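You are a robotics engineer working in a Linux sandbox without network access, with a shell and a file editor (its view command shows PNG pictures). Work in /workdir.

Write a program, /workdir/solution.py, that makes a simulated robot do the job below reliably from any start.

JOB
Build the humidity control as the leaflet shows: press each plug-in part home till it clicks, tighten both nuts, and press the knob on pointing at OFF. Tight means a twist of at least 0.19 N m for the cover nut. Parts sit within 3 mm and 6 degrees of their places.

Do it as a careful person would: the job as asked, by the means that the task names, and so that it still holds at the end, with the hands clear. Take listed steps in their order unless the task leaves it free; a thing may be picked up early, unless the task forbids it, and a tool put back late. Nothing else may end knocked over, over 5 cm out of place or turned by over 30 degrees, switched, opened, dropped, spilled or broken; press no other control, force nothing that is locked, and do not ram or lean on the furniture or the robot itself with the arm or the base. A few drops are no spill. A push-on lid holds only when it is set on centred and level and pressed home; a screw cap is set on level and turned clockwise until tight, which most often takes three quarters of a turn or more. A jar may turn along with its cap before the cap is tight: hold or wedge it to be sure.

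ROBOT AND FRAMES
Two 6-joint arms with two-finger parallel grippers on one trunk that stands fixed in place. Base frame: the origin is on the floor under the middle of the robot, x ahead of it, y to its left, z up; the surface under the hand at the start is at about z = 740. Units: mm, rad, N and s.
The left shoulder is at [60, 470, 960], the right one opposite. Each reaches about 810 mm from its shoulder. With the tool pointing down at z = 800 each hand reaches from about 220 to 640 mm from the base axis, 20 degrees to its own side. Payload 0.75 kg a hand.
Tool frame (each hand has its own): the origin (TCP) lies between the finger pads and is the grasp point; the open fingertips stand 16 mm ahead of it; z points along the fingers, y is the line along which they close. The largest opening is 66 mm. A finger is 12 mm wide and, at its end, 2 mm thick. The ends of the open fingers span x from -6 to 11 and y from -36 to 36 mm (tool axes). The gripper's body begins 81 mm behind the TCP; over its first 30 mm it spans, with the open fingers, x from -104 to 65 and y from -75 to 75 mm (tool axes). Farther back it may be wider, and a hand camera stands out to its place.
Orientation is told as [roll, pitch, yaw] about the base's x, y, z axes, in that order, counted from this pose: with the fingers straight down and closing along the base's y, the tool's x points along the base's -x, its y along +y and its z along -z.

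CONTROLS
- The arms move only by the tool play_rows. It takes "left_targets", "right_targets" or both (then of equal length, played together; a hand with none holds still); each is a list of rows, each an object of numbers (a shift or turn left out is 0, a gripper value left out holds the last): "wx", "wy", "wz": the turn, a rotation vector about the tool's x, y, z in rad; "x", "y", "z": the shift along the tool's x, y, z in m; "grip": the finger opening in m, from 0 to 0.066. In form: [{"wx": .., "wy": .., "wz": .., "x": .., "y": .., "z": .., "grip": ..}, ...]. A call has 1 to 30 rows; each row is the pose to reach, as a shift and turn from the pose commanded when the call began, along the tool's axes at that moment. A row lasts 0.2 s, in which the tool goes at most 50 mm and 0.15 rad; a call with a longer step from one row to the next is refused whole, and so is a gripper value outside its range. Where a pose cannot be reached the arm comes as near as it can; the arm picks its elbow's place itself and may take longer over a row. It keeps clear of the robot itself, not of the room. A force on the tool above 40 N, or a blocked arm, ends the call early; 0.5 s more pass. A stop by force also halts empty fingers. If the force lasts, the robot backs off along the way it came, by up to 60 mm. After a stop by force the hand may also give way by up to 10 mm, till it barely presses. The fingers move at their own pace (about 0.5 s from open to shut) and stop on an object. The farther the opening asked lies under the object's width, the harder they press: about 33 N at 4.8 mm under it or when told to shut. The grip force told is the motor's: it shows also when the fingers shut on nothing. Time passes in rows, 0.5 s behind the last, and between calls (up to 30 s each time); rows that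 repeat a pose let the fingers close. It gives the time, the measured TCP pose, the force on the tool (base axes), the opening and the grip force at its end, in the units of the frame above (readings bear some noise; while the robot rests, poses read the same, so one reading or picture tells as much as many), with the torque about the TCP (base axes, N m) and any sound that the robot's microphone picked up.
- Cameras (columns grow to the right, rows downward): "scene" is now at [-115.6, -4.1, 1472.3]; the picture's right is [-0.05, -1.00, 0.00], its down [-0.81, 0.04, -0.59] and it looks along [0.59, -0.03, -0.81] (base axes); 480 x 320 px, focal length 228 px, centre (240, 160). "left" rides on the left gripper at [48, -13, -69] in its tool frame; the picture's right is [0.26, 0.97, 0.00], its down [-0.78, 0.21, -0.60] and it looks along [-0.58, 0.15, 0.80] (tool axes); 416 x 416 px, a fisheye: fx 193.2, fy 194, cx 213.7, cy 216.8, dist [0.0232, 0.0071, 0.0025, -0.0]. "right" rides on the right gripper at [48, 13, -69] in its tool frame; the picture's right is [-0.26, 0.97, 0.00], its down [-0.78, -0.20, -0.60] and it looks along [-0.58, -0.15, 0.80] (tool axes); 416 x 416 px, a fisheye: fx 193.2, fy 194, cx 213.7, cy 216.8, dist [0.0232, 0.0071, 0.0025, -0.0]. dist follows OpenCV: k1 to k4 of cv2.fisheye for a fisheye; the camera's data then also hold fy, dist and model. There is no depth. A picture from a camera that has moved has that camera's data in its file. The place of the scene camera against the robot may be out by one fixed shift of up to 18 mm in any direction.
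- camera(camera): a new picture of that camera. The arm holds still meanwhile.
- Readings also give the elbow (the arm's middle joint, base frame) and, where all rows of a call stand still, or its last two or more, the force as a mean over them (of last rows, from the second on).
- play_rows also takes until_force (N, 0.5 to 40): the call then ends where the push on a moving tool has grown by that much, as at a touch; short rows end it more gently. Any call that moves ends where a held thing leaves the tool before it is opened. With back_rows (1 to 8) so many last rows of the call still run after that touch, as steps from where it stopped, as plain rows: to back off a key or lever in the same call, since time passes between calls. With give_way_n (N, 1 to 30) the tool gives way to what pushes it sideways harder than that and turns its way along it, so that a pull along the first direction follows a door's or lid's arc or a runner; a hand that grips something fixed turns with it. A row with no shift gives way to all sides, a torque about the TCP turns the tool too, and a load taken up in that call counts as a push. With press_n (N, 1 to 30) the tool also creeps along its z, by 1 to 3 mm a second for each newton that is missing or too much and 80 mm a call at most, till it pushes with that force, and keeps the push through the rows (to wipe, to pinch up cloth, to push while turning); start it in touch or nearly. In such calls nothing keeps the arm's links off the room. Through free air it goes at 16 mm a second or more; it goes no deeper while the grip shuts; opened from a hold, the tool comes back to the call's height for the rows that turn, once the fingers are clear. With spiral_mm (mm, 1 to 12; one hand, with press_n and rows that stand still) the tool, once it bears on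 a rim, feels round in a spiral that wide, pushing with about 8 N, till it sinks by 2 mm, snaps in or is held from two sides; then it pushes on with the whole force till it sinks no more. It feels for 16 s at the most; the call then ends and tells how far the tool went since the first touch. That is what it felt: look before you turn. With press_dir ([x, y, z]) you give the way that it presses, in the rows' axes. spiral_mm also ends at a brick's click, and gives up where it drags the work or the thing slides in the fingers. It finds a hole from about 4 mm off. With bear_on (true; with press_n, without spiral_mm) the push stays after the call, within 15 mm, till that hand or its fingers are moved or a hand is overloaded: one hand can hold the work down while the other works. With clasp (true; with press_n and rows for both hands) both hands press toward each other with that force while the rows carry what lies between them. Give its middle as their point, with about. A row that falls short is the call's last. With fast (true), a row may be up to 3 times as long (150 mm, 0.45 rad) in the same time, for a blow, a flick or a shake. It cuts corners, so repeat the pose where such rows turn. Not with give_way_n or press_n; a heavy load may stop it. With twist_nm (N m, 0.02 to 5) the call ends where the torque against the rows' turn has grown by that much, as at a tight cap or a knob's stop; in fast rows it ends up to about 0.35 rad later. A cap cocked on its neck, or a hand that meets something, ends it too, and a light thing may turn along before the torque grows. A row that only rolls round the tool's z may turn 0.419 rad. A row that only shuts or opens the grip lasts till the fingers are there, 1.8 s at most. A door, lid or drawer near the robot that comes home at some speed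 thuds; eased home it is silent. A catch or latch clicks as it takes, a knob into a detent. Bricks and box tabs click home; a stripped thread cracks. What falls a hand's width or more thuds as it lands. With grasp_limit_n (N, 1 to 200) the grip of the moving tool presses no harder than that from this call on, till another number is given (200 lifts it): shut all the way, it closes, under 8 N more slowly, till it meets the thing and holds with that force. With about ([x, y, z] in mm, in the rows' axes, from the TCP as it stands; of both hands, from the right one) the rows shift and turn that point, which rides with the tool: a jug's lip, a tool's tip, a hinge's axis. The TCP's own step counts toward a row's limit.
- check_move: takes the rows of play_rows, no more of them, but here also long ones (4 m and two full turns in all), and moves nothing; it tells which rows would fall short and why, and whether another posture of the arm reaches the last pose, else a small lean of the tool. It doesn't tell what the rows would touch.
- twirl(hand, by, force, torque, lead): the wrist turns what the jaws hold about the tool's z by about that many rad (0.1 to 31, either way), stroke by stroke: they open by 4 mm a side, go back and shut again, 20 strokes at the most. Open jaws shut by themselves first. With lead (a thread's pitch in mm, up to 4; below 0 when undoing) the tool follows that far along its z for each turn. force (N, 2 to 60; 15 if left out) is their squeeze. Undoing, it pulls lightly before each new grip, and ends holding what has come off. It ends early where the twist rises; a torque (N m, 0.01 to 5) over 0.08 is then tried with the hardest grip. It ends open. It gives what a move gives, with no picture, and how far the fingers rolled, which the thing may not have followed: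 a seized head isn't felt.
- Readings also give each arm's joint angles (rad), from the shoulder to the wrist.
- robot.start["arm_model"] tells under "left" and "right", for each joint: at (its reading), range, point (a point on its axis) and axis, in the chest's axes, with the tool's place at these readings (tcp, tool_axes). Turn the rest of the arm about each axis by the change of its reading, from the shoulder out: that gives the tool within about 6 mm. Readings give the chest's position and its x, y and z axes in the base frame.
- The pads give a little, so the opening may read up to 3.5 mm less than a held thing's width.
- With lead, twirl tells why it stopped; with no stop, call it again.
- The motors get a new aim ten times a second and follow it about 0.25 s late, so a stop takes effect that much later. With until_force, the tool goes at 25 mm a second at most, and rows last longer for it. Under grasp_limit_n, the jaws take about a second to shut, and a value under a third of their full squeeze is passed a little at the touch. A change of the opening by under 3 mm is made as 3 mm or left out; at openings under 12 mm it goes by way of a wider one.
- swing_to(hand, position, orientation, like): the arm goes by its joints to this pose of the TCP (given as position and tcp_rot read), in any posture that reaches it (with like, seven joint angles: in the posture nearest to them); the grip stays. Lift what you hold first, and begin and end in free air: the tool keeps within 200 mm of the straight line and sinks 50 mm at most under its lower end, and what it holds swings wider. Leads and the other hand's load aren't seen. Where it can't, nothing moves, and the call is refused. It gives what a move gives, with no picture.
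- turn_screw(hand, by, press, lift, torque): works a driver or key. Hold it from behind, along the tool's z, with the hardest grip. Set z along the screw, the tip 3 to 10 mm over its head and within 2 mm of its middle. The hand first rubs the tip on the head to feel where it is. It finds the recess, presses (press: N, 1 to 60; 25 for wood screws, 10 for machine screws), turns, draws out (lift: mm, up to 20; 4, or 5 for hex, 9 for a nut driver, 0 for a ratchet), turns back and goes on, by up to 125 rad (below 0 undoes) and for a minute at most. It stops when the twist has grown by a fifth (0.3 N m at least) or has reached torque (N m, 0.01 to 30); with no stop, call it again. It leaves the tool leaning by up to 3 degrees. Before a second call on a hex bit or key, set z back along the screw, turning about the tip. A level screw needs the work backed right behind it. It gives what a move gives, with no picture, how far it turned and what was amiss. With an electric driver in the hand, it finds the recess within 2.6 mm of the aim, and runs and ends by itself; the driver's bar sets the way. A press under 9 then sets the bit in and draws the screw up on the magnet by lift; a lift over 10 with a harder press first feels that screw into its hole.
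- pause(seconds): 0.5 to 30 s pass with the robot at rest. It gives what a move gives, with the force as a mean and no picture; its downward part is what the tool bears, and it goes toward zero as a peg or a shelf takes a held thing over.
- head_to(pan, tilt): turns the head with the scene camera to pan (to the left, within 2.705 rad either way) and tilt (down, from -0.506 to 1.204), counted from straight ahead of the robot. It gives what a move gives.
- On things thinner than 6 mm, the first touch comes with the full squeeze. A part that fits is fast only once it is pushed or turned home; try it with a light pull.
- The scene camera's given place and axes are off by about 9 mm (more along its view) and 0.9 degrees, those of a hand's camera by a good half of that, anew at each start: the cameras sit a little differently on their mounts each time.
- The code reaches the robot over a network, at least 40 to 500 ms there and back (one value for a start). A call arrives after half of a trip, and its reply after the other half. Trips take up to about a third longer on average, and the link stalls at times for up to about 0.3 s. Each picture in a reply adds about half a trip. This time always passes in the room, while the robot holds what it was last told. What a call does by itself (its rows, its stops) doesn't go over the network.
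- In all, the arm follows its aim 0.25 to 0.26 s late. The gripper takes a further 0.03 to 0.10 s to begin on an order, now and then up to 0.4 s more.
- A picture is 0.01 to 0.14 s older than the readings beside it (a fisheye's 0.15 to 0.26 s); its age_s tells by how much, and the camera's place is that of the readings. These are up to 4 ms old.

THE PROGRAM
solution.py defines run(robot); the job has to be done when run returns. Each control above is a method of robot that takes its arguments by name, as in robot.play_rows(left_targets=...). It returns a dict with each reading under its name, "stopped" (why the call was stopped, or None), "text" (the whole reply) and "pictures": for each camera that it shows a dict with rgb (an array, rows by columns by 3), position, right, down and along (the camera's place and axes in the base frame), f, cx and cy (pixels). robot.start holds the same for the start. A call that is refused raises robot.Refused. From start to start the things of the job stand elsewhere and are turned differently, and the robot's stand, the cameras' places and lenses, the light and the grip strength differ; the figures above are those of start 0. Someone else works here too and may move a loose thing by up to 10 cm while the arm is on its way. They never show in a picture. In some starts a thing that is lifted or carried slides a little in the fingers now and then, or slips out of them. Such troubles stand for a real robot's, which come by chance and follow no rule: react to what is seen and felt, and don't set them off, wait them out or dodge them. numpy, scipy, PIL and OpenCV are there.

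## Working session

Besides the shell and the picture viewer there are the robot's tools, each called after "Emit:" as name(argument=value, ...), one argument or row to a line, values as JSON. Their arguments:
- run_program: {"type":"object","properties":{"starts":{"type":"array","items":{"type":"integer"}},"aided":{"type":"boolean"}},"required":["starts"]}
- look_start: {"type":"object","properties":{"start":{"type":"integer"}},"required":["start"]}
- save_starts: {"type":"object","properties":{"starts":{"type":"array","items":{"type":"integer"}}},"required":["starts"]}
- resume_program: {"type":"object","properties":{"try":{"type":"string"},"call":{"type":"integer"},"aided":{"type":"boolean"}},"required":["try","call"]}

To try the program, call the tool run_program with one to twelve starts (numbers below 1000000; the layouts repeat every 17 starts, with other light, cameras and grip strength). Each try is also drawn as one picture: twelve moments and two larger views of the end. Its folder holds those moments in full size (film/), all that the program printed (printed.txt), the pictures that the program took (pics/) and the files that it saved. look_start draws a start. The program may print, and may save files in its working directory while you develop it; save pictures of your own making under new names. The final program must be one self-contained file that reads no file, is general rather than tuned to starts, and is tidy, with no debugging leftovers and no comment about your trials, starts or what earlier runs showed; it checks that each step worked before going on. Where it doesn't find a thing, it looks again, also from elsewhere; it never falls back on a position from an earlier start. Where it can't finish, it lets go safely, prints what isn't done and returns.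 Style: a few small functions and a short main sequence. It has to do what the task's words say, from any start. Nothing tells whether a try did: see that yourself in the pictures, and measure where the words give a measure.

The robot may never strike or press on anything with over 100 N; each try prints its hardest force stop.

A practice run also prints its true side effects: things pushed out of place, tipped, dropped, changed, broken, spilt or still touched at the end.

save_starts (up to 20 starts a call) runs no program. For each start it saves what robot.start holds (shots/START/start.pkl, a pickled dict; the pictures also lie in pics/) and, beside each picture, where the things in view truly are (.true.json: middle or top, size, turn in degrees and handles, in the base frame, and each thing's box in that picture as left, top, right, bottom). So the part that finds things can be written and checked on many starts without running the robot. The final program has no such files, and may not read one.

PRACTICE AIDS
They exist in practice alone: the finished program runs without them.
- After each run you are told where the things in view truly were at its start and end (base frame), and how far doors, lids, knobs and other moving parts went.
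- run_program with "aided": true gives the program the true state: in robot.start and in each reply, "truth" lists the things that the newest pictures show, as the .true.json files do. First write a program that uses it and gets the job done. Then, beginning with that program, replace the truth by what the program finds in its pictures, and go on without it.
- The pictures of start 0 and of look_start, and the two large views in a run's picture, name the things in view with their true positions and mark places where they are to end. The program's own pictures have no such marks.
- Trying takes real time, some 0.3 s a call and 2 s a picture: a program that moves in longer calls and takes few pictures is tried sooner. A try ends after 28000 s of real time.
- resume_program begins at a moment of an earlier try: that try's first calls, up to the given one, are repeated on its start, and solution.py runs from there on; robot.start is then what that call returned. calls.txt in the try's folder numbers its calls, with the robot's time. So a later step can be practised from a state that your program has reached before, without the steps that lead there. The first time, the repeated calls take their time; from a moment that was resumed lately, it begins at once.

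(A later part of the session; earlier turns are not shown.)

```bash
cd /workdir; cat src/e_arm.py src/f_parts.py
```

```text
# ---------------------------------------------------------------- moving an arm

class Setback(Exception):
    """A step did not go as planned."""


class Arm:
    """One arm. Its joints are soft and stick, so each is aimed past its goal."""

    def __init__(self, robot, name, kit):
        self.robot, self.name, self.sign = robot, name, 1 if name == "right" else -1
        self.heard = ""
        self.read(robot.start)
        self.seat = inverse(forward(self.sign, self.joints)) @ View(robot.start["pictures"][name]).camera
        self.model = Calibration(self.sign, inverse(kit), self.seat)
        self.hand, self.drift = Hand(self.seat[:3, 3]), np.eye(4)
        self.aim = self.joints
        self.load = self.hold = self.first_hold = self.width = None

    @property
    def tool(self):
        return self.drift @ self.model.tool(self.joints)

    @property
    def shoulder(self):
        return apply(self.model.base, (60, -470 * self.sign, 960))

    def joints_for(self, tools):
        return self.model.joints(inverse(self.drift) @ tools)

    def read(self, reply):
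        self.reply, self.opening = reply, reply[self.name + "_opening"]
        self.heard += reply.get("heard", "")
        self.force = np.array(reply.get(self.name + "_mean force", reply[self.name + "_contact_force"]))
        self.joints = np.delete(reply[self.name + "_joint angles"], 2)
        axes = Rotation.from_euler("xyz", reply[self.name + "_tcp_rot"]).as_matrix() * (-1, 1, -1)
        self.refine(pose(reply[self.name + "_position"], axes), 0.0005)

    def order(self, control, **arguments):
        try:
            self.read(control(**arguments))
        except self.robot.Refused as refusal:
            raise Setback(f"the {self.name} arm refused: {refusal}") from None

    def refine(self, tool, joint_error):
        """Sharpen the coarse joint readings with the reading of the tool's pose."""
        slopes = jacobian(self.sign, self.joints)
        pulls = slopes.T @ spread(0.1, 0.07)
        miss = difference(tool, forward(self.sign, self.joints))
        self.joints = self.joints + np.linalg.solve(pulls @ slopes + np.eye(6) / joint_error ** 2, pulls @ miss)

    def play(self, aims, grips=None, **options):
        """Play rows of aimed joint angles, each with a finger opening if grips are given."""
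        for first in range(0, len(aims), 30):
            batch = np.array(aims[first:first + 30])
            steps = inverse(forward(self.sign, self.aim)) @ forward(self.sign, batch)
            table = np.c_[steps[:, :3, 3] / 1000, turn_vector(steps[:, :3, :3])]
            if grips is not None:
                table = np.c_[table, np.clip(np.broadcast_to(grips, len(aims))[first:first + 30], 0, 66) / 1000]
            rows = [dict(zip(("x", "y", "z", "wx", "wy", "wz", "grip"), row)) for row in table.tolist()]
            self.order(self.robot.play_rows, **{self.name + "_targets": rows}, **options)
            self.aim = batch[-1]
            if self.reply["stopped"]:
                self.aim = self.joints
                raise Setback(f"the {self.name} arm was stopped: {self.reply['stopped']}")
            if "out of reach" in self.reply["text"]:
                self.resume()
                raise Setback(f"the {self.name} arm fell short")

    def between(self, start, end, pace):
        """Joint angles up to the end, so that the tool goes at most pace mm, or 1/300 of that in rad, a row."""
        tools = forward(self.sign, np.linspace(start, end, 21))
        mm, degrees = distance(tools[1:], tools[:-1])
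        count = int(np.ceil(20 * max(mm.max(), 300 * np.radians(degrees.max()), 1e-6) / pace))
        return list(np.linspace(start, end, count + 1)[1:])

    def strain(self, joints, force):
        """How far the joints give when the load is pushed straight down with that force."""
        slopes = jacobian(self.sign, joints)
        lever = forward(self.sign, joints)[:3, :3] @ self.hold[:3, 3]
        return -force * (slopes[2] + np.cross(lever, Z) @ slopes[3:]) / 1000 / STIFFNESS

    def leads(self, joints):
        """How far the aim has to lie ahead of each joint, at the least, to move it backward and forward."""
        out = np.hypot(*(forward(self.sign, joints)[:2, 3] - (60, -470 * self.sign))) / 700
        friction = np.array([[-3, -36 * out, -11, -3, -6, -3], [2, -10 * out, -4, 2, 0, 2]]) / 1000
        return friction + (self.strain(joints, -self.load.weight) if self.load else 0)

    def sweep(self, route, pace=36, grip=None, **options):
        """Go briskly through a list of joint angles."""
        aims = [self.aim] + [np.minimum(joints + self.leads(joints).mean(0), HIGHEST - 0.002) for joints in route]
        self.play([row for a, b in zip(aims, aims[1:]) for row in self.between(a, b, pace)], grip, **options)

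    def resume(self):
        """Aim the arm at where it is, by its joints, so that its aim is known exactly again."""
        aim = np.minimum(self.joints + self.leads(self.joints).mean(0), HIGHEST - 0.002)
        tool = forward(self.sign, aim)
        angles = Rotation.from_matrix(tool[:3, :3] * (-1, 1, -1)).as_euler("xyz")
        self.order(self.robot.swing_to, hand=self.name, position=tool[:3, 3].tolist(), orientation=angles.tolist(),
                   like=np.insert(aim, 2, 0).tolist())
        self.aim = aim

    def way_to(self, tool):
        """The joint motion toward a pose nearby; small errors are left to the joints that stick least."""
        size = np.abs(difference(tool, self.tool) * (1, 1, 1, 200, 200, 200)).max()
        damping, way = np.diag(((0.002 + 0.003 * size) * np.array([1, 1, 0.7, 2, 2, 2])) ** -2), np.zeros(6)
        for _ in range(3):
            slopes = np.kron(np.eye(2), self.model.base[:3, :3]) @ jacobian(self.sign, self.joints + way + self.model.offsets)
            pulls = slopes.T @ spread((0.25, 0.25, 0.6), 0.4)
            miss = difference(tool, self.drift @ self.model.tool(self.joints + way))
            way = way + np.linalg.solve(pulls @ slopes + damping, pulls @ miss - damping @ way)
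        return way

    def step(self, tool, pace=4, grip=None):
        """Go slowly to a pose nearby."""
        way, lead = self.way_to(tool), self.aim - self.joints
        if slack(self.joints + way) < -0.1:
            raise Setback(f"the {self.name} arm cannot reach there")
        backward_lead, forward_lead = self.leads(self.joints)
        lead = np.select([way < -0.001, way > 0.001], [np.minimum(lead, backward_lead), np.maximum(lead, forward_lead)], lead)
        aims = np.minimum(self.between(self.joints + lead, self.joints + way + lead, pace), HIGHEST - 0.002)
        self.play(self.between(self.aim, aims[0], 30) + list(aims[1:]), grip)

    def settle(self, tool, within=1.0, tries=4, leeway=1):
        """Step to a pose till it is within so many mm and degrees, and in height within leeway times as many mm."""
        for _ in range(tries):
            miss = difference(tool, self.tool) * (1, 1, 1 / leeway, 57, 57, 57)
            if np.linalg.norm(miss.reshape(2, 3), axis=1).max() < within:
                break
            self.step(tool)

    def push(self, force, tool=None):
        """Push the load straight down with that force, from where it is or from a pose of the tool nearby."""
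        way = self.strain(self.joints, force) + (0 if tool is None else self.way_to(tool))
        leads = self.leads(self.joints)
        aim = np.minimum(self.joints + way + np.select([way < -0.005, way > 0.005], leads, leads.mean(0)), HIGHEST - 0.002)
        self.play(self.between(self.aim, aim, 4 if 0 < force < 5 else 10) + [aim] * 4)

    def bear_down(self, aims, force, **options):
        self.play(aims, press_n=force, press_dir=(-forward(self.sign, self.aim)[2, :3]).tolist(), **options)

    def seek(self, width):
        """Bear down lightly and feel round for a hole."""
        with contextlib.suppress(Setback):
            self.bear_down([self.aim] * 3, 8, spiral_mm=width)
        self.resume()

    def grip(self, opening, force=200):
        self.play([self.aim] * 2, opening, grasp_limit_n=force)


# ---------------------------------------------------------------- the parts, and the ways to hold them

def grasps(pinches, leans):
    """Tool poses, widths and costs for (closing axis, width, point, cost) pinches, leaning about that axis."""
    tools, widths, costs = [], [], []
    for closing, width, point, cost in pinches:
        down = -X if abs(closing[2]) > 0.5 else -Z
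        along = about(closing, np.radians(leans)) @ down
        axes = np.stack([np.cross(closing, along), np.broadcast_to(closing, along.shape), along], -1)
        tools += list(pose(point - axes @ PINCH, axes))
        widths, costs = widths + [width] * len(leans), costs + [cost] * len(leans)
    return np.array(tools), np.array(widths), np.array(costs)


def round_pinches(diameter, height, cost=0.0, count=24):
    return [(axes[:, 0], diameter, Z * height, cost) for axes in about(Z, np.arange(count) * 2 * np.pi / count)]


class Part:
    """A part: its shape and colour, how it can be held and can lie, where it belongs, and where it is."""

    def __init__(self, name, shape, colour, ways, rests, twins, seat, rise=45, weight=0.0):
        self.name, self.shape, self.colour, self.rise, self.weight = name, shape, colour, rise, weight
        self.grasps, self.widths, self.costs = ways
        self.middle = (shape.corners.min(0) + shape.corners.max(0)) / 2
        self.size = np.ptp(shape.corners, axis=0)
        self.small = bool(self.size.max() < 50)
        self.round = self.small and twins != 2
        self.rests = turn(np.radians(rests))
        self.twins = pose(axes=about(Z, np.arange(twins) * 2 * np.pi / twins))
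        self.skin = skin(shape.solids[:2], 3 if self.small else 6)
        self.underside = self.skin[self.skin[:, 2] < 2]
        self.facets = shape.facets(self.size.max() / 7 if self.small else 12)
        self.seat, self.pose, self.information, self.fitted = pose(CASE_PLACE) @ seat, None, None, False
        self.misses = []

    @property
    def centre(self):
        return apply(self.pose, self.middle)

    @property
    def flipped(self):
        return self.pose @ pose(2 * self.middle * (0, 1, 1), turn(X * np.pi))

    def is_seated(self, above=2.5):
        """Whether the part is at its seat, or at most so far above it."""
        miss = difference(self.pose, self.seat @ self.twins)
        askew = np.linalg.norm(miss[:, 3:] * (1, 1, len(self.twins) < 3), axis=1).min()
        return np.hypot(*miss[0, :2]) < 2.5 and -2.5 < miss[0, 2] < above and askew < np.radians(5.5)

    def face(self, direction):
        """The normal of the part's side that is nearest to a direction, both in its own frame."""
        flat = len(self.twins) == 2 or abs(direction[2]) > 0.7
        return unit(direction * (np.abs(direction) == np.abs(direction).max() if flat else (1, 1, 0)))

    def squeezed(self, hold):
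        """The pose in the tool's frame that the part takes when the fingers shut on it."""
        hold = twisted(hold, np.r_[0, 0, 0, np.cross(hold[:3, :3] @ self.face(hold[1, :3]), Y)], PINCH)
        return shifted(hold, -Y * apply(hold, self.middle)[1])

    def resting(self, axes, x, y, level):
        """Poses with these axes, the middle over x and y and the lowest corner at that level."""
        place = -axes @ self.middle + (x, y, 0)
        place[..., 2] = level - (axes[..., 2, :] @ self.shape.corners.T).min(-1)
        return pose(place, axes)


def plug_in(name, size, colour, socket):
    depth, width, height = size
    spots = [(Y, width, X * off, abs(off) / 5) for off in (0, 2.5, -2.5, 6, -6, 9.5, -9.5) if abs(off) < max(depth / 2 - 4, 3)]
    spots += [(X, depth, Y * off, 0.3 + abs(off) / 5) for off in (0, 6, -6) if size == RELAY or not off]
    pinches = [(side * axis, across, Z * level + off, cost + extra) for side in (-1, 1) for axis, across, off, cost in spots
               for level, extra in ((height - 10, 0), (height - 5, 0.6))]
    pinches += [(side * Z, height, Z * height / 2, 1) for side in (-1, 1)]
    rests = [(0, 0, 0), (0, 90, 0), (90, 0, 0), (180, 0, 0)]
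    return Part(name, plug_in_shape(size, colour), colour, grasps(pinches, np.arange(-180, 180, 5)), rests, 2,
                pose((*socket, PCB_LEVEL + SOCKET_FLOOR)))


def all_parts():
    upright, leans = [(0, 0, 0)], np.arange(-80, 81, 5)
    pinches = [pinch for size in ((22, 7, 0), (22, 11, 1), (6, 32, 1), (6, 52, 2)) for pinch in round_pinches(*size)]
    pcb = Part("circuit board", pcb_shape(), BOARD_GREEN, grasps(pinches, leans), upright, 1, pose(Z * PCB_LEVEL), 70, 0.6)
    pinches = round_pinches(48.6, 56.5) + round_pinches(48.6, 59, 2.5)
    cover = Part("cover", cover_shape(), WHITE, grasps(pinches, leans), upright, 1, pose(Z * COVER_LEVEL), 90, 2.3)
    nuts = [Part(f"{side} nut", nut_shape(), BRASS, grasps(round_pinches(24.7, 8), np.arange(-180, 180, 10)),
                 upright + [(90, 0, 0), (180, 0, 0)], 24, pose((0, y, COVER_LEVEL + COVER_TOP)))
            for side, y in zip(("left", "right"), STUDS)]
    knob = Part("knob", knob_shape(), SLATE, grasps(round_pinches(31.2, 11), np.arange(-180, 180, 10)),
                upright + [(90, 0, 0), (180, 0, 0)], 1, pose(Z * (COVER_LEVEL + KNOB_LEVEL)))
    return pcb, [plug_in(*row) for row in PLUG_INS], cover, nuts, knob
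```

```bash
cd /workdir; cat src/g_plan.py src/h_search.py
```

```text
# ---------------------------------------------------------------- planning where a hand can go

MARGINS, CROWDING = (0, 1, 2, 3.5, 6, 10), np.array([np.inf, 6, 2.5, 1, 0.4, 0.1, 0])
TAKE_GAP, RELEASE_GAP, LIFT, SAFE_LEVEL, REGRASP_COST = 9, 5, 32, 105, 5


class Relief:
    """The heights of things seen from above, a cell a millimetre, grown by each of the margins."""
    CORNER, CELLS = np.array([-400, -640]), np.array([800, 1280])

    def __init__(self, things):
        self.heights = np.full(self.CELLS, -500, np.float32)
        solids = [apply(at, corners) for shape, at in things for corners, _ in shape.solids]
        for corners in sorted(solids, key=lambda points: points[:, 2].max()):
            outline = cv2.convexHull(np.int32((corners[:, :2] - self.CORNER)[:, ::-1] * 8))
            cv2.fillConvexPoly(self.heights, outline, corners[:, 2].max(), shift=3)
        self.trimmed, self.widened = (change(self.heights, np.ones((3, 3))) for change in (cv2.erode, cv2.dilate))
        brushes = [np.uint8(np.hypot(*np.mgrid[-10:11, -10:11]) <= margin) for margin in MARGINS]
        self.layers = np.dstack([cv2.dilate(self.heights, b) + 0.4 * m for b, m in zip(brushes, MARGINS)])

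    def cells(self, points):
        return tuple(np.moveaxis(np.clip(np.int32(points[..., :2] - self.CORNER + 0.5), 0, self.CELLS - 1), -1, 0))

    def crowding(self, points):
        """A cost for each cloud of points that grows as it nears something, and is infinite if it touches."""
        return CROWDING[(points[..., 2:] > self.layers[self.cells(points)]).all(-2).sum(-1)]

    def free_spots(self):
        """The roomiest place on the kit board in each of several bands across it."""
        room = cv2.distanceTransform(np.uint8(self.heights < 0.5) & np.uint8(self.heights > -0.5), cv2.DIST_L2, 5)
        x, y = np.mgrid[-135:91:5, -350:351:5].reshape(2, -1)
        room = room[self.cells(np.c_[x, y])]
        best = [np.argmax(room * (np.abs(y - band) <= 50) * (1 + (x < -40))) for band in range(-300, 301, 100)]
        return [(x[i], y[i]) for i in best + [np.argmax(room * (y < 0))]]


class Hand:
    """Points all over a gripper."""

    def __init__(self, camera):
        wedges, knuckles = finger_solids(0)
        self.palm = palm_solids(camera)
        groups = [(skin(wedges[k:k + 1], 2.5), side) for k, side in enumerate((-1, 1))]
        groups += [(skin(knuckles[k::2], 6), side) for k, side in enumerate((-1, 1))] + [(skin(self.palm, 9), 0)]
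        self.points = np.vstack([points for points, _ in groups])
        self.sides = np.concatenate([np.full(len(points), side) for points, side in groups])
        self.bulk = skin(self.palm, 100)
        self.hull = self.cloud(66)[ConvexHull(self.cloud(66)).vertices]

    def cloud(self, openings):
        return self.points + (np.asarray(openings)[..., None] * self.sides / 2)[..., None] * Y

    def lowest(self, tools):
        return (tools[..., 2, :3] @ self.hull.T).min(-1) + tools[..., 2, 3]


def tilt(tools):
    return np.degrees(np.arccos(np.clip(-tools[..., 2, 2], -1, 1)))


def leaning(bearings, tilts):
    """Tool axes for every bearing and tilt (degrees) with the fingers closing level, the camera below and above."""
    axes = about(Z, np.radians(bearings))[:, None, None] @ about(Y, np.pi - np.radians(tilts))[:, None]
    return (axes @ about(Z, [0, np.pi])).reshape(-1, 3, 3)


def near_body(arm, joints):
    """Whether the hand would meet the beam in front of the robot, or the foot of an arm."""
    x, y, z = apply(forward(arm.sign, joints), arm.hand.bulk).T
    return np.any((x < 174) & (z < 838) | (x < 150) & (z < 960) & (np.abs(y) > 380), 0)


def posture_cost(arm, tools, floor=TABLE_TOP, rise=50):
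    """A cost for each tool pose, and the way up from it, that grows near the ends of the joints' ranges."""
    cost = np.full(tools.shape[:-2], np.inf)
    likely = (tilt(tools) < 81) & (arm.hand.lowest(tools) > floor)
    tools = tools[likely]
    joints = arm.model.joints(tools)
    margin = np.minimum(slack(joints), 3 * slack(arm.model.joints(shifted(tools, rise * Z))))
    near = (margin > 0) & (tools[:, 0, 3] < 0)
    margin[near] *= ~near_body(arm, joints[near])
    weakness = 20 * np.maximum(joints[:, 1] - HIGHEST[1] + 0.13, 0)
    cost[likely] = np.where(margin > 0.012, 0.05 / np.maximum(margin, 0.012) + weakness + (tilt(tools) / 55) ** 4, np.inf)
    return cost


def resting_places(part, relief):
    """Poses in which the part could be put down for another grasp, and how unsteady each is."""
    yaws = about(Z, np.radians(np.arange(0, 360, 30 if part.small else 15)))
    spins = about(Z, np.radians(np.arange(0, 360, 60 if part.round else 180)))
    rests = part.rests[:1] if part.round and part.pose[2, 2] > 0.7 else part.rests
    poses, costs = ([pose(STAND_PLACE)], [0]) if part.name == "circuit board" else ([], [])
    for rest, (x, y) in itertools.product(rests, relief.free_spots()):
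        extent = np.abs(rest) @ part.size
        places = part.resting((yaws[:, None] @ rest @ spins[:1 if abs(rest[2, 2]) > 0.5 else None]).reshape(-1, 3, 3), x, y, 0)
        room = relief.crowding(apply(shifted(places, 4.2 * Z), part.skin))
        poses += list(places[room < 0.5])
        costs += list(room[room < 0.5] + 2 * max(extent[2] / extent[:2].min() - 1, 0) ** 2)
    return np.reshape(poses, (-1, 4, 4)), np.array(costs)


def starting_poses(part, held):
    """Poses at which to aim a grasp, with the play in the fingers and the cost of each. The fingers square up
    a part that lies askew, and can take it a little high."""
    skews = (0, -10, 10, -20, 20, -30, 30) if len(part.twins) == 2 and not held else (0,)
    skew, high = np.array(list(itertools.product(skews, (0, 2) if part.small and not held else (0,)))).T
    poses = [twisted(part.pose, np.r_[0, 0, h, 0, 0, np.radians(s)], part.centre) for s, h in zip(skew, high)]
    return np.array(poses), TAKE_GAP + 0.35 * np.abs(skew) - 1.5 * high, 1.5 * (skew / 10) ** 2 + 1.5 * high


def mistrust(part, tools):
    """A cost for each tool pose that is like one that has failed."""
    cost = np.zeros(tools.shape[:-2])
    for miss in part.misses:
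        near = np.linalg.norm(tools[..., :3, 3] - miss[:3, 3], axis=-1) < 12
        cost += 3.5 * near * (np.sum(tools[..., :3, :3] * miss[:3, :3], (-2, -1)) > 2.95)
    return cost


def level_crossing(arm, part, hold, start, end, relief):
    """Joint angles that carry a large part from one pose to another without tipping it; None if there are none."""
    twist, share = difference(end, start), np.linspace(0, 1, 21)[:, None]
    arch, inward = np.sqrt(4 * share * (1 - share)), unit((arm.shoulder - start[:3, 3]) * (1, 1, 0))
    straight = np.linspace(*arm.joints_for(np.array([start, end]) @ inverse(hold)), 21)
    routes = [straight - lift * arch * (0, 1, 0, 0, -0.5, 0) for lift in (0.04, 0.08, 0.12)]
    spins = twist[3:], twist[3:] - 2 * np.pi * unit(twist[3:])
    for spin, bow, rise, lag in itertools.product(spins, (0, 50, 100, 150), (0, 25, 50, 75), (1, 2)):
        places = start[:3, 3] + share ** lag * twist[:3] + arch * (bow * inward + rise * Z)
        routes.append(arm.joints_for(pose(places, turn(share * spin) @ start[:3, :3]) @ inverse(hold)))
    best, least = None, 1000
    for joints in routes:
        loads, steps = arm.drift @ arm.model.tool(joints) @ hold, np.diff(joints, axis=0)
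        lean, room = 180 - tilt(loads), np.minimum(slack(joints) + 0.08, 0.3) * ~near_body(arm, joints)
        if np.abs(steps).max() < 0.8 and lean.max() < lean[0] + 15 and room[1:].min() > 0:
            points = apply(loads[1:], part.skin[::3])
            cost = np.sum(0.2 / room[1:] + 10 * relief.crowding(points) + 0.3 * np.minimum(relief.crowding(points - 20 * Z), 6))
            cost += 5 * np.sum(steps ** 2) + np.linalg.norm(np.diff(loads[:, :3, 3], axis=0), axis=1).sum() / 100 + lean.mean() / 2
            best, least = (joints[1:], cost) if cost < least else (best, least)
    return best


def plan(arms, part, relief, goals):
    """The next move on the cheapest way to a goal: arm, grasp, opening, the pose to carry the part to, and
    whether that is a goal; None if there is no way. If an arm holds the part, the way begins with that hold."""
    holder = next((arm for arm in arms if arm.load is part), None)
    ways = np.concatenate([part.grasps, [inverse(holder.hold)]]) if holder else part.grasps
    widths, way_costs = np.r_[part.widths, holder.opening if holder else []], np.r_[part.costs, [0] * bool(holder)]
    if not part.small and not holder:
        own = Relief([(part.shape, np.eye(4))])
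        way_costs = way_costs + [own.crowding(apply(way, arms[0].hand.cloud(width + TAKE_GAP))) for way, width in zip(ways, widths)]
    starts, start_gaps, start_costs = starting_poses(part, holder)
    places, place_costs = resting_places(part, relief)
    states = np.concatenate([starts, goals, places])
    first_goal, first_place = len(starts), len(starts) + len(goals)
    gaps = np.r_[start_gaps, [RELEASE_GAP] * len(goals), [TAKE_GAP] * len(places)]
    costs = np.empty((len(states), len(arms), len(ways)), np.float32)
    for i, state in enumerate(states):
        tools, floor = state @ ways, TABLE_TOP if i < first_place else 0.5
        rise = 35 if i < first_goal else part.rise if i < first_place else 45
        costs[i] = [posture_cost(arm, tools, floor, rise) + way_costs + mistrust(part, tools) for arm in arms]
        if i < first_goal:
            costs[i] += start_costs[i] + (tools[:, 2, 1] / 0.5) ** 4
    checked = np.zeros(len(states), bool)
    if holder:
        costs[0], checked[0] = np.inf, True
        costs[0, arms.index(holder), -1] = 0
        costs[1:, 1 - arms.index(holder), -1] = np.inf
    while route := cheapest_route(costs.reshape(len(states), -1), first_goal, first_place, place_costs + REGRASP_COST):
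        fresh = next((state for state, _ in route if not checked[state]), None)
        if fresh is None:
            (start, action), (end, _) = route[:2]
            side, way = divmod(action, len(ways))
            over = shifted(states[[start, end]], np.array([0 if holder else LIFT, part.rise + 4 if end < first_place else 25])[:, None] * Z)
            if part.small or level_crossing(arms[side], part, inverse(ways[way]), *over, relief) is not None:
                grasp = inverse(part.pose) @ states[start] @ ways[way]
                return arms[side], grasp, widths[way] + gaps[start], states[end], end < first_place
            costs[end, side, way] = np.inf
            continue
        for arm, row in zip(arms, costs[fresh]):
            open_to = np.flatnonzero(np.isfinite(row))
            for some in np.array_split(open_to, 1 + len(open_to) // 40):
                row[some] += relief.crowding(apply(states[fresh] @ ways[some], arm.hand.cloud(widths[some] + gaps[fresh])))
        checked[fresh] = True


def cheapest_route(costs, first_goal, first_place, place_costs):
    """(state, grasp) pairs from a start to a goal, where costs[state, grasp] is paid at both ends of each move."""
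    to_go = np.full((5, len(costs)), np.inf)
    to_go[:, first_goal:first_place] = 0
    holding = [(costs + to_go[0, :, None]).min(0)]
    for stops in range(1, len(to_go)):
        to_go[stops, first_place:] = (costs[first_place:] + holding[-1]).min(1) + place_costs
        holding.append((costs + to_go[stops, :, None]).min(0))
    state = (costs[:first_goal] + holding[-1]).min(1).argmin()
    if not np.isfinite(costs[state] + holding[-1]).any():
        return None
    route = []
    for stops in reversed(range(len(to_go))):
        route.append((state, (costs[state] + holding[stops]).argmin()))
        state = (costs[:, route[-1][1]] + to_go[stops]).argmin()
        if state < first_place:
            return route + [(state, None)]


# ---------------------------------------------------------------- finding a part in pictures

STRONG_COLOURS = (RED, PURPLE, GREEN, ORANGE, BLUE, YELLOW, BRASS)


class Novelty:
    """Where a view shows a colour that the known things do not explain."""

    def __init__(self, view, things):
        self.view, self.maps = view, {}
        rows, columns = view.rgb.shape[:2]
        pixels = np.mgrid[0.5:columns:2, 0.5:rows:2].T.reshape(-1, 2)
        depth, colour, _, owner = view.cast(things, pixels)
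        depth = np.where(view.shows(pixels) & (owner < len(things)), np.minimum(depth, 2000), 0)
        places = view.camera[:3, 3] + view.rays(pixels) * depth[:, None]
        known = (depth > 0) & (owner >= 0) & (np.abs(places[:, 0]) < LEAFLET_FROM)
        self.depth = self._enlarged(depth)
        wood = self._enlarged(known & np.all(colour == WOOD, 1)) > 0
        self.gain = np.median(view.smooth[wood], 0) / WOOD
        codes, index = np.unique(np.int32(view.smooth / 3) @ (1, 100, 10000), return_inverse=True)
        self.palette, self.index = 3 * (codes[:, None] // (1, 100, 10000) % 100) + 1.5, index.reshape(rows, columns)
        self.expected = np.full((rows, columns), 9, np.float32)
        areas = [(tone, known & np.all(colour == tone, 1)) for tone in np.unique(colour[known], axis=0)]
        for tone, area in areas + [(tone, ~known) for tone in (WHITE, GREY, SLATE, TABLE_GREY)]:
            area = cv2.dilate(self._enlarged(area), np.ones((3, 3))) > 0
            self.expected[area] = np.minimum(self.expected[area], self.mismatch(tone, 1)[self.index[area]])
        rival = np.min([self.mismatch(tone) for tone in STRONG_COLOURS + (WHITE, GREY)], 0) + 3.5
        self.expected = np.minimum(self.expected, rival[self.index])

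    def mismatch(self, colour, sheen=3):
        """How far each tone of the view is from a colour in any light, shade or sheen, in steps that can just be told."""
        shade = 0.3 * 1.075 ** np.arange(33 if tuple(colour) in (BRASS, STEEL) else 22)[:, None]
        warm = np.array([1.1, 1, 0.86]) ** np.clip((0.85 - shade) * 3, 0, 1.5)
        tones = [colour * shade, colour * shade * warm] + [colour * shade[9:20] + 15 * k for k in range(1, sheen + 1)]
        tones, seen = (np.float32(np.log(a + 40)) for a in (np.minimum(np.vstack(tones) * self.gain, 255), self.palette))
        tones, seen = (a - 0.7 * a.mean(1, keepdims=True) for a in (tones, seen))
        squares = (np.sum(tones ** 2, 1)[:, None] - 2 * tones @ seen.T).min(0) + np.sum(seen ** 2, 1)
        return np.sqrt(np.maximum(squares, 0)) / 0.025

    def _enlarged(self, values):
        return np.float32(values).reshape(len(self.view.rgb) // 2, -1).repeat(2, 0).repeat(2, 1)

    def claim(self, part):
        """Leave out what a part that has been found covers."""
        outline = cv2.convexHull(np.int32(self.view.project(apply(part.pose, part.shape.corners))))
        cv2.fillConvexPoly(self.depth, outline, 0)

    def evidence(self, colour, pixels, distances):
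        """For (1) and against (-1) there being something of that colour at these pixels; 0 where it is hidden."""
        if colour not in self.maps:
            lead = self.expected - self.mismatch(colour)[self.index]
            self.maps[colour] = np.int8(np.clip(lead * 50, -100, 100))
        column, row = np.moveaxis(np.clip(np.int32(pixels + 0.5), 0, np.array(self.depth.shape[::-1]) - 1), -1, 0)
        seen = self.depth[row, column] > distances - 5
        return self.maps[colour][row, column] * seen / 100, seen

    def at(self, colour, points):
        return self.evidence(colour, self.view.project(points), np.linalg.norm(points - self.view.camera[:3, 3], axis=-1))

    def covered(self, part, poses):
        """The evidence summed over the part's outline (mm2) in each of some neighbouring poses."""
        middle = apply(poses, part.middle).mean(0)
        sight = middle - self.view.camera[:3, 3]
        pixel = self.view.project(middle)
        lens = np.c_[(self.view.project(middle + np.eye(3)) - pixel), unit(sight)]
        origins, axes = np.float32((poses[:, :3, 3] - middle) @ lens), np.float32(poses[:, :3, :3].transpose(0, 2, 1) @ lens)
        total = 0
        for colour, points, areas in part.facets:
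            placed = points @ axes + origins[:, None]
            if not part.small:
                placed[..., :2] = self.view.project(apply(poses, points)) - pixel
            evidence, _ = self.evidence(colour, placed[..., :2] + pixel, placed[..., 2] + np.linalg.norm(sight))
            total = total + np.sum(evidence * np.maximum(-axes[:, :, 2] @ areas.T, 0), 1)
        return total


def likely_places(part, novelties, ground, count):
    """Where the most of the part's colour shows from all sides."""
    x, y = np.mgrid[-236:216:4, -500:501:4]
    points = np.stack([x, y, 0 * x], -1).astype(float)
    points[..., 2] = ground.heights[ground.cells(points)] + 0.6 * part.size.min()
    found = np.array([[n.at(tuple(colour), points) for colour in part.shape.colours[:2]] for n in novelties])
    evidence, seen = np.maximum(found[:, 0], np.minimum(found[:, -1], 0)).sum(0)
    heat = cv2.GaussianBlur(evidence / (seen + 0.7), (0, 0), np.median(part.size) / 20)
    for _ in range(count):
        best = points.reshape(-1, 3)[heat.argmax()]
        if heat.max() > 0.05:
            yield best
        heat[np.linalg.norm(points[..., :2] - best[:2], axis=-1) < part.size.max() * 0.7] = -1


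def lying(part, axes, places, ground):
    """Poses with these axes and middles, lowered to the ground, and how far (mm) each would still topple."""
    points, heights = (part.skin[::1 + len(part.skin) // 200], ground.trimmed) if part.small else (part.underside, ground.widened)
    arms = np.float32(points - part.middle) @ np.float32(axes.transpose(0, 2, 1))
    gaps = arms[..., 2] - heights[ground.cells(arms + places[:, None])]
    middles = np.c_[places[:, :2], -gaps.min(1)]
    gaps -= gaps.min(1, keepdims=True)
    sides = np.float32(about(Z, np.arange(8) * np.pi / 4)[:, 0])
    loose = np.max([np.where(arms @ side > -1, gaps, 99).min(1) for side in sides], 0)
    return pose(middles - axes @ part.middle, axes), loose


def likely_poses(part, novelties, ground, place, flat):
    """The best few distinct poses near a place by their outline, bred from many that lie flat, or that lean."""
    random, size = np.random.default_rng(0), np.median(part.size)
    axes = np.tile((about(Z, np.radians(np.arange(0, 360, 10)))[:, None] @ part.rests).reshape(-1, 3, 3), (10, 1, 1))
    if not flat and part.small:
        axes = Rotation.random(2000, random_state=0).as_matrix()
    elif not flat:
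        axes = turn(random.normal(0, 0.3, (3 * len(axes), 3)) * (1, 1, 0)) @ np.tile(axes, (3, 1, 1))
    places = place + random.normal(0, size / 6, (len(axes), 3))
    for scale in (1, 0.8, 0.6, 0.4, 0):
        poses, loose = lying(part, axes, places, ground)
        scores = outline_scores(part, novelties, poses) - 0.03 * loose
        best = distinct(part, poses[np.argsort(-scores)], 12 if scale else 4)
        brood = np.repeat(best, 50, 0)
        changes = random.normal(0, scale, (len(brood), 6)) * (np.arange(len(brood)) % 50 > 0)[:, None]
        axes = turn(0.2 * changes[:, 3:] * (Z if flat else 1)) @ brood[:, :3, :3]
        places = apply(brood, part.middle) + changes[:, :3] * size / 12
    return list(best)


def outline_scores(part, novelties, poses):
    area = np.sum([np.linalg.norm(areas, axis=1).sum() for _, _, areas in part.facets]) / 4
    return np.mean([novelty.covered(part, poses) for novelty in novelties], 0) / area


def distinct(part, poses, count):
    """The first few of the poses that are turned well apart."""
    chosen = []
    while len(poses) and len(chosen) < count:
        chosen.append(poses[0])
        traces = np.einsum("nij,kij->nk", poses[:, :3, :3], (poses[0] @ part.twins)[:, :3, :3]).max(1)
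        poses = poses[(poses[:, :3, 2] @ poses[0, :3, 2] if part.round else (traces - 1) / 2) < np.cos(0.45)]
    return np.array(chosen)


def pointing(at, views):
    """The knob's pose turned so that its y runs along the white pointer."""
    facing = [view for view in views if at[:3, 2] @ unit(view.camera[:3, 3] - at[:3, 3] - KNOB_HEIGHT * at[:3, 2]) > 0.25]
    if not facing:
        return at
    across, along = np.mgrid[-3:3.1:0.25, 5:13.1:0.5]
    strip = np.stack([across, along, 0 * along + KNOB_HEIGHT + 0.6], -1)
    poses = at @ pose(axes=about(Z, np.radians(np.arange(0, 360, 2))))
    line = apply(poses, strip[10:15].reshape(-1, 3))
    at = poses[np.argmax(sum(np.sqrt(view.colours(view.project(line)).sum(2)).mean(1) for view in facing))]
    lights = np.array([view.colours(view.project(apply(at, strip))).sum(2) for view in facing])
    lights = np.maximum(lights - (lights.max(1, keepdims=True) + lights.min(1, keepdims=True)) / 2, 1e-3)
    slopes = [np.polyfit(along[0], np.average(across, 0, light), 1, w=light.max(0))[0] for light in lights]
    return at @ pose(axes=turn(-Z * np.arctan(np.average(slopes, weights=lights.sum((1, 2))))))


def sharpened(part, at, views, others, ground):
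    """An edge fit from a rough pose; what lies about flat on level ground is taken to lie flat."""
    middle = apply(at, part.middle)
    prior = spread(2, 6) if part.small else spread(6, 3)
    fit = Fit(views, [(part.shape, at)], others, prior, 6 if part.small else 14, middle, 1.5 if part.small else 4)
    if part.name == "knob":
        fit.pose = pointing(fit.pose, views)
    lean = np.cross(fit.pose[:3, :3] @ part.face(fit.pose[2, :3]), Z)
    [flat], [loose] = lying(part, turn([lean]) @ fit.pose[:3, :3], apply(fit.pose, part.middle)[None], ground)
    if loose < 0.5 and np.linalg.norm(lean) < 0.25:
        flat_prior = spread((1.5, 1.5, 0.3), (0.3, 0.3, 5))
        flat_fit = Fit(views, [(part.shape, flat)], others, flat_prior, 4, middle, 1.5 if part.small else 4)
        if flat_fit.score > fit.score - 0.05:
            fit, prior = flat_fit, flat_prior
    fit.information = fit.information + prior
    return fit


def detect(part, novelties, others, last=None):
    """Fits of the part to what is new in the views, and near its last pose if given, the likeliest first."""
    ground, fits, least = Relief(others), [], -0.15
    guesses = [(place, flat) for place in likely_places(part, novelties, ground, 3) for flat in (True, False)]
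    for place, flat in guesses + ([] if last is None else [(apply(last, part.middle), None)]):
        if not part.small and any(fit.merit > 1 for fit in fits):
            break
        near = sorted((n for n in novelties if n.at(part.colour, place + 6 * Z)[1]),
                      key=lambda n: np.linalg.norm(n.view.camera[:3, 3] - place))[:5]
        for at in [] if not near else [last] if flat is None else likely_poses(part, near, ground, place, flat):
            if outline_scores(part, near, at[None])[0] > least:
                fit = sharpened(part, at, [n.view for n in near], others, ground)
                outline = outline_scores(part, near, fit.pose[None])[0]
                fit.merit = fit.score + 0.5 * min(outline, 0.8) + 0.05 * bool(flat)
                fits, least = fits + [fit], max(least, outline - 0.3)
    return sorted(fits, key=lambda fit: -fit.merit)
```

```bash
cd /workdir; cat src/i_bench.py
```

```text
# ---------------------------------------------------------------- what is known of the work, and looking at it

def find_kit(picture):
    """The kit board's rough pose in the robot's frame, from the head's picture."""
    view, step, level = View(picture), 5, 752
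    x, y = np.mgrid[200:900:step, -750:750:step]
    rgb = view.colours(view.project(np.stack([x, y, np.full(x.shape, level)], -1)))
    warmth = (rgb[..., 0] - rgb[..., 2]) / (rgb.max(-1) + 10)
    wood = np.clip((warmth - 0.18) * 10, -1, 1) * (rgb.max(-1) > 70)
    u, v = np.mgrid[-230:231:step, -440:441:step]
    found = []
    for yaw in np.radians(np.arange(-12, 13, 2)):
        outside = np.maximum(np.abs(u * np.cos(yaw) + v * np.sin(yaw)) - BOARD_SIZE[0] / 2,
                             np.abs(v * np.cos(yaw) - u * np.sin(yaw)) - BOARD_SIZE[1] / 2)
        rim = np.float32(-np.clip(outside / step, -1, 1) * np.clip(6 - np.abs(outside) / step, 0, 1))
        scores = cv2.filter2D(wood, -1, rim, borderType=cv2.BORDER_CONSTANT)
        found.append((scores.max(), x.flat[scores.argmax()], y.flat[scores.argmax()], yaw))
    _, x, y, yaw = max(found)
    return pose((x, y, level), turn(Z * yaw))


def in_frame(axes, information):
    both = np.kron(np.eye(2), axes)
    return both @ information @ both.T


class Bench:
    """The arms, the parts and what has been seen of them."""

    def __init__(self, robot):
        kit = find_kit(robot.start["pictures"]["scene"])
        self.robot, self.arms = robot, [Arm(robot, name, kit) for name in ("left", "right")]
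        self.pcb, self.plug_ins, self.cover, self.nuts, self.knob = all_parts()
        self.case = Part("case", case_shape(), WHITE, (None, None, None), [(0, 0, 0)], 1, np.eye(4))
        self.case.pose, self.case.fitted, self.pcb.pose = pose(CASE_PLACE), True, pose(STAND_PLACE)
        self.pcb.information = spread(2, 1)
        self.parts = [self.case, self.pcb, *self.plug_ins, self.cover, *self.nuts, self.knob]
        for arm in self.arms:
            self.place_view(arm, robot.start["pictures"][arm.name], fingers=True)
            arm.resume()

    def things(self, *without):
        """(shape, pose) pairs of the kit board, the table and the parts that lie about or are fitted."""
        without += tuple(arm.load for arm in self.arms)
        return [(KIT, np.eye(4)), (TABLE, np.eye(4))] + [
            (part.shape, part.pose) for part in self.parts if part.pose is not None and part not in without]

    def holder(self, part):
        return next((arm for arm in self.arms if arm.load is part), None)

    def relief(self, *without):
        return Relief(self.things(*without) + [(WALLS, np.eye(4))])

    def look(self, arm, fingers=False):
        return self.place_view(arm, self.robot.camera(camera=arm.name)["pictures"][arm.name], fingers)

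    def place_view(self, arm, picture, fingers):
        """Work out from where a hand's picture was taken, and so where that hand truly is."""
        view = View(picture)
        arm.refine(view.camera @ inverse(arm.seat), 0.01)
        wedges, knuckles = finger_solids(arm.opening)
        if fingers:
            view.camera, view.riders = arm.model.mount, [(Shape(knuckles, 50), inverse(arm.model.mount))]
            fit = locate(view, [(Shape(wedges), np.eye(4))], [], spread(4, 0.4), 24, 6)
            if fit.score > 0.45:
                arm.model.learn(np.full(6, np.nan), view.camera, fit.information)
        view.camera, prior = arm.model.expect(arm.joints)
        view.riders = [(Shape(wedges + knuckles, 50), inverse(arm.model.mount))]
        if arm.load:
            view.riders.append((arm.load.shape, inverse(arm.model.mount) @ arm.hold))
            prior = np.linalg.inv(np.linalg.inv(prior) + np.linalg.inv(spread(0.8, 0.2)) * (not arm.load.small))
        marks = [part for part in (self.case, self.pcb, self.cover)
                 if part.pose is not None and part is not arm.load and (part.fitted or part is self.pcb)]
        kit, *others = self.things(*marks)
        mm, rad = np.sqrt(np.diag(np.linalg.inv(prior))).reshape(2, 3).max(1)
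        reach = float(np.clip(500 * (mm / max(view.camera[2, 3], 80) + rad), 5, 32))
        fit = locate(view, [kit] + [(part.shape, part.pose) for part in marks], others, prior, reach, 1 + int(reach) // 3)
        view.placed = fit.score > 0.45 and fit.count > 150
        if view.placed and not (arm.load and not arm.load.small):
            arm.model.learn(arm.joints, view.camera, fit.information)
        arm.drift = view.camera @ inverse(arm.model.tool(arm.joints) @ arm.model.mount)
        return view

    def refit(self, part, views, prior, reach=6):
        """Sharpen a part's pose from views; returns how well its edges were seen there."""
        fit = Fit(views, [(part.shape, part.pose)], self.things(part), prior, reach, part.centre, 1.5 if part.small else 2.5)
        if fit.score > 0.45:
            part.pose, part.information = pointing(fit.pose, views) if part is self.knob else fit.pose, fit.information + prior
        return fit.score

    def confirm(self, part, view):
        """Sharpen a part's pose from a close view, which may also show that it lies the other way round."""
        prior = np.linalg.inv(np.linalg.inv(part.information) + np.linalg.inv(spread((2, 2, 0.2), (0.3, 0.3, 3))))
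        other = Fit([view], [(part.shape, part.flipped)], self.things(part), prior, 12, part.centre, 1.5) if part.small else None
        score = self.refit(part, [view], prior, 12)
        view.score = (round(score, 2), other and round(other.score, 2))
        if other and not part.fitted and other.score > max(score + 0.06, 0.55):
            part.pose = other.pose
        elif score < 0.45:
            part.fitted = False
            raise Setback(f"the {part.name} is not where it was")

    def fit_hold(self, arm, view, hold, mm, degrees):
        prior = in_frame(arm.tool[:3, :3], spread((mm, 0.5, mm), (1, degrees, 1)))
        return Fit([view], [(arm.load.shape, arm.tool @ hold)], self.things(), prior, 4 * degrees, apply(arm.tool, PINCH), 2)

    def check_hold(self, arm):
        """Look how the hand holds its load, which may have slid or swung in the fingers."""
        part, before = arm.load, arm.hold
        if arm.opening < (arm.width - 2.5 if part.small else 3):
            arm.load, part.pose = None, arm.tool @ arm.hold
            raise Setback(f"the {part.name} slipped out")
        view = self.look(arm)
        view.riders.pop()
        firm, fit = self.fit_hold(arm, view, arm.first_hold, 0.6, 1.5), self.fit_hold(arm, view, arm.first_hold, 3, 6)
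        if max(firm.score, fit.score) < (0.4 if part.small else 0.55):
            holds = [twisted(before @ pose(-slide * Z), np.radians([0, 0, 0, 0, swing, 0]), PINCH)
                     for swing in range(-70, 71, 10) for slide in np.arange(0, part.size[2] - 12, 12)]
            swung = max((self.fit_hold(arm, view, hold, 3, 6) for hold in holds), key=lambda option: option.score)
            fit = swung if swung.score > 0.55 else fit
        view.hold_score = [round(f.score, 2) for f in (firm, fit)]
        self.seen = view
        fit = fit if fit.score > firm.score + 0.1 else firm
        if fit.score > 0.4:
            arm.hold = inverse(arm.tool) @ (pointing(fit.pose, [view]) if part is self.knob else fit.pose)
            arm.first_hold, arm.width = arm.first_hold if fit is firm else arm.hold, arm.opening
        part.pose = arm.tool @ arm.hold
        mm, degrees = distance(arm.hold, before)
        if mm > 6 or degrees > 8 or (fit.score < 0.4 and not part.small):
            raise Setback(f"the {part.name} slid in the fingers")

    # -------- going places

    def outline(self, arm, tools):
        """The outermost points of the hand and its load."""
        return apply(tools, np.vstack([arm.hand.hull] + ([apply(arm.hold, arm.load.shape.corners)] if arm.load else [])))

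    def ascent(self, arm, tool, level):
        """Joint angles from a pose straight up till all of the hand is over that level, or as far as it reaches."""
        rise = max(level - self.outline(arm, tool)[:, 2].min(), 0)
        joints = arm.joints_for(shifted(tool, np.linspace(0, rise, 2 + int(rise / 25))[:, None] * Z))
        return list(joints[np.cumprod(np.r_[True, slack(joints[1:]) > -0.1]) > 0].clip(LOWEST - 0.1, HIGHEST))

    def crossing(self, arm, start, end):
        """Joint angles between two postures, with the arm raised and drawn in as far as it takes to clear the work."""
        joints = np.array([start] + arm.between(start, end, 30))
        for _ in range(60):
            outline = self.outline(arm, arm.model.tool(joints))
            joints[:, 1] -= 0.02 * (outline[..., 2].min(1) < SAFE_LEVEL - 10)
            joints[:, 2] += 0.02 * ((outline[..., 0] - 0.2 * outline[..., 2]).max(1) > LEAFLET_FROM - 25)
        return list(joints)

    def travel(self, arm, tool, grip=None):
        """Go up, across and down to a pose; the fingers take the new opening on the way."""
        for other in self.arms:
            if other is not arm:
                self.park(other)
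        if arm.load and not arm.load.small:
            route = level_crossing(arm, arm.load, arm.hold, arm.tool @ arm.hold, tool @ arm.hold, self.relief())
            if route is None:
                raise Setback(f"no way was found to carry the {arm.load.name}")
            for stretch in np.array_split(route, 5):
                arm.sweep(stretch, 18)
                self.check_hold(arm)
        else:
            up, down = self.ascent(arm, arm.tool, SAFE_LEVEL), self.ascent(arm, tool, SAFE_LEVEL)[::-1]
            if distance(arm.model.tool(up[-1]), arm.tool)[0] > 3:
                arm.sweep(up[1:], 25)
            arm.sweep(self.crossing(arm, up[-1], down[0]) + down[1:-1], 36, grip)
        arm.drift = np.eye(4)
        arm.step(tool, 15)

    def is_parked(self, arm):
        return np.abs(arm.joints - PARKED).max() < 0.1

    def park(self, arm):
        if not self.is_parked(arm):
            up = self.ascent(arm, arm.tool, SAFE_LEVEL + 30)
            arm.sweep(up[1:] + self.crossing(arm, up[-1], PARKED))

    def viewpoint(self, arm, target, along, apart):
        """A cost and a tool pose from which the camera sees the target from about this direction and distance."""
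        axes = leaning(np.arange(0, 360, 15), (0, 10, 20, 30, 40, 50))
        tools = pose(target - axes @ (arm.seat[:3, 3] + Z * apart), axes)
        costs = posture_cost(arm, tools, SAFE_LEVEL - 15) + 20 * (1 - axes[:, :, 2] @ unit(np.array(along)))
        costs += 0.2 * np.abs(arm.model.joints(tools) - arm.joints).max(1)
        costs[apply(tools, arm.hand.hull)[..., 0].max(1) > LEAFLET_FROM - 15] = np.inf
        return costs.min(), tools[costs.argmin()]

    def survey(self):
        """Views of the whole kit board, from which the arms also learn how they differ from their readings."""
        views = []
        for arm in self.arms:
            side = -arm.sign
            for k, (x, y, forward_lean, inward_lean) in enumerate(SURVEY):
                _, tool = self.viewpoint(arm, np.array([x, side * y, 0]), (forward_lean, -side * inward_lean, -1), 240)
                self.travel(arm, tool, (66, 40, 66, 20)[k % 4])
                views.append(self.look(arm, fingers=k < 4))
        return [view for view in views if view.placed]

    # -------- finding parts

    def recognise(self, parts, views, last=None):
        """Give each of the parts the pose in which the views show it, if they do."""
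        novelties = [Novelty(view, self.things(*parts)) for view in views]
        for part in parts:
            fits, part.pose = detect(part, novelties, self.things(part), last) if views else [], None
            if fits and fits[0].score > 0.5 and fits[0].merit > 0.65:
                part.pose, part.information = fits[0].pose, fits[0].information
            for novelty in novelties:
                novelty.maps.clear()
                if part.pose is not None:
                    novelty.claim(part)

    def find_all(self):
        """Survey the kit board and find every part that is not fitted."""
        views = self.survey()
        loose = [part for part in (self.knob, *self.plug_ins, *self.nuts) if not part.fitted]
        for part in loose:
            part.pose = None
        if self.pcb.pose is not None and not self.pcb.fitted:
            self.refit(self.pcb, views, spread((2, 2, 0.1), (0.05, 0.05, 1)))
        for part in (self.pcb, self.cover):
            if part.pose is None:
                self.recognise([part], views)
        self.recognise(loose, views)

    def views_of(self, place, count):
        """Pictures of a place from different sides."""
        views = []
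        for side in (0.45 * X, -0.25 * X + 0.45 * Y, -0.25 * X - 0.45 * Y)[:count]:
            options = [(*self.viewpoint(arm, place, side - Z, 215), arm) for arm in self.arms]
            _, tool, arm = min(options, key=lambda option: option[0] + 3 * self.is_parked(option[2]))
            self.travel(arm, tool, 66)
            views.append(self.look(arm))
        return [view for view in views if view.placed]

    def find(self, part, last):
        """Look for a part round its last pose, and then everywhere."""
        if last is not None:
            self.recognise([part], self.views_of(apply(last, part.middle).clip((-220, -450, 0), (150, 450, 60)), 3), last)
        if part.pose is None:
            self.find_all()
        if part.pose is None:
            raise Setback(f"the {part.name} is nowhere to be seen")


PARKED = np.array([0, -0.57, 2.26, 0, 1.45, 0])
SURVEY = [(-100, 60, 0.3, 0.3), (-110, 200, -0.3, 0), (-110, 350, 0, 0.4), (-100, 330, 0.6, -0.2), (80, 360, 0.3, 0.3),
          (80, 150, 0.3, 0.2), (-60, 160, 0.2, -0.4)]
```

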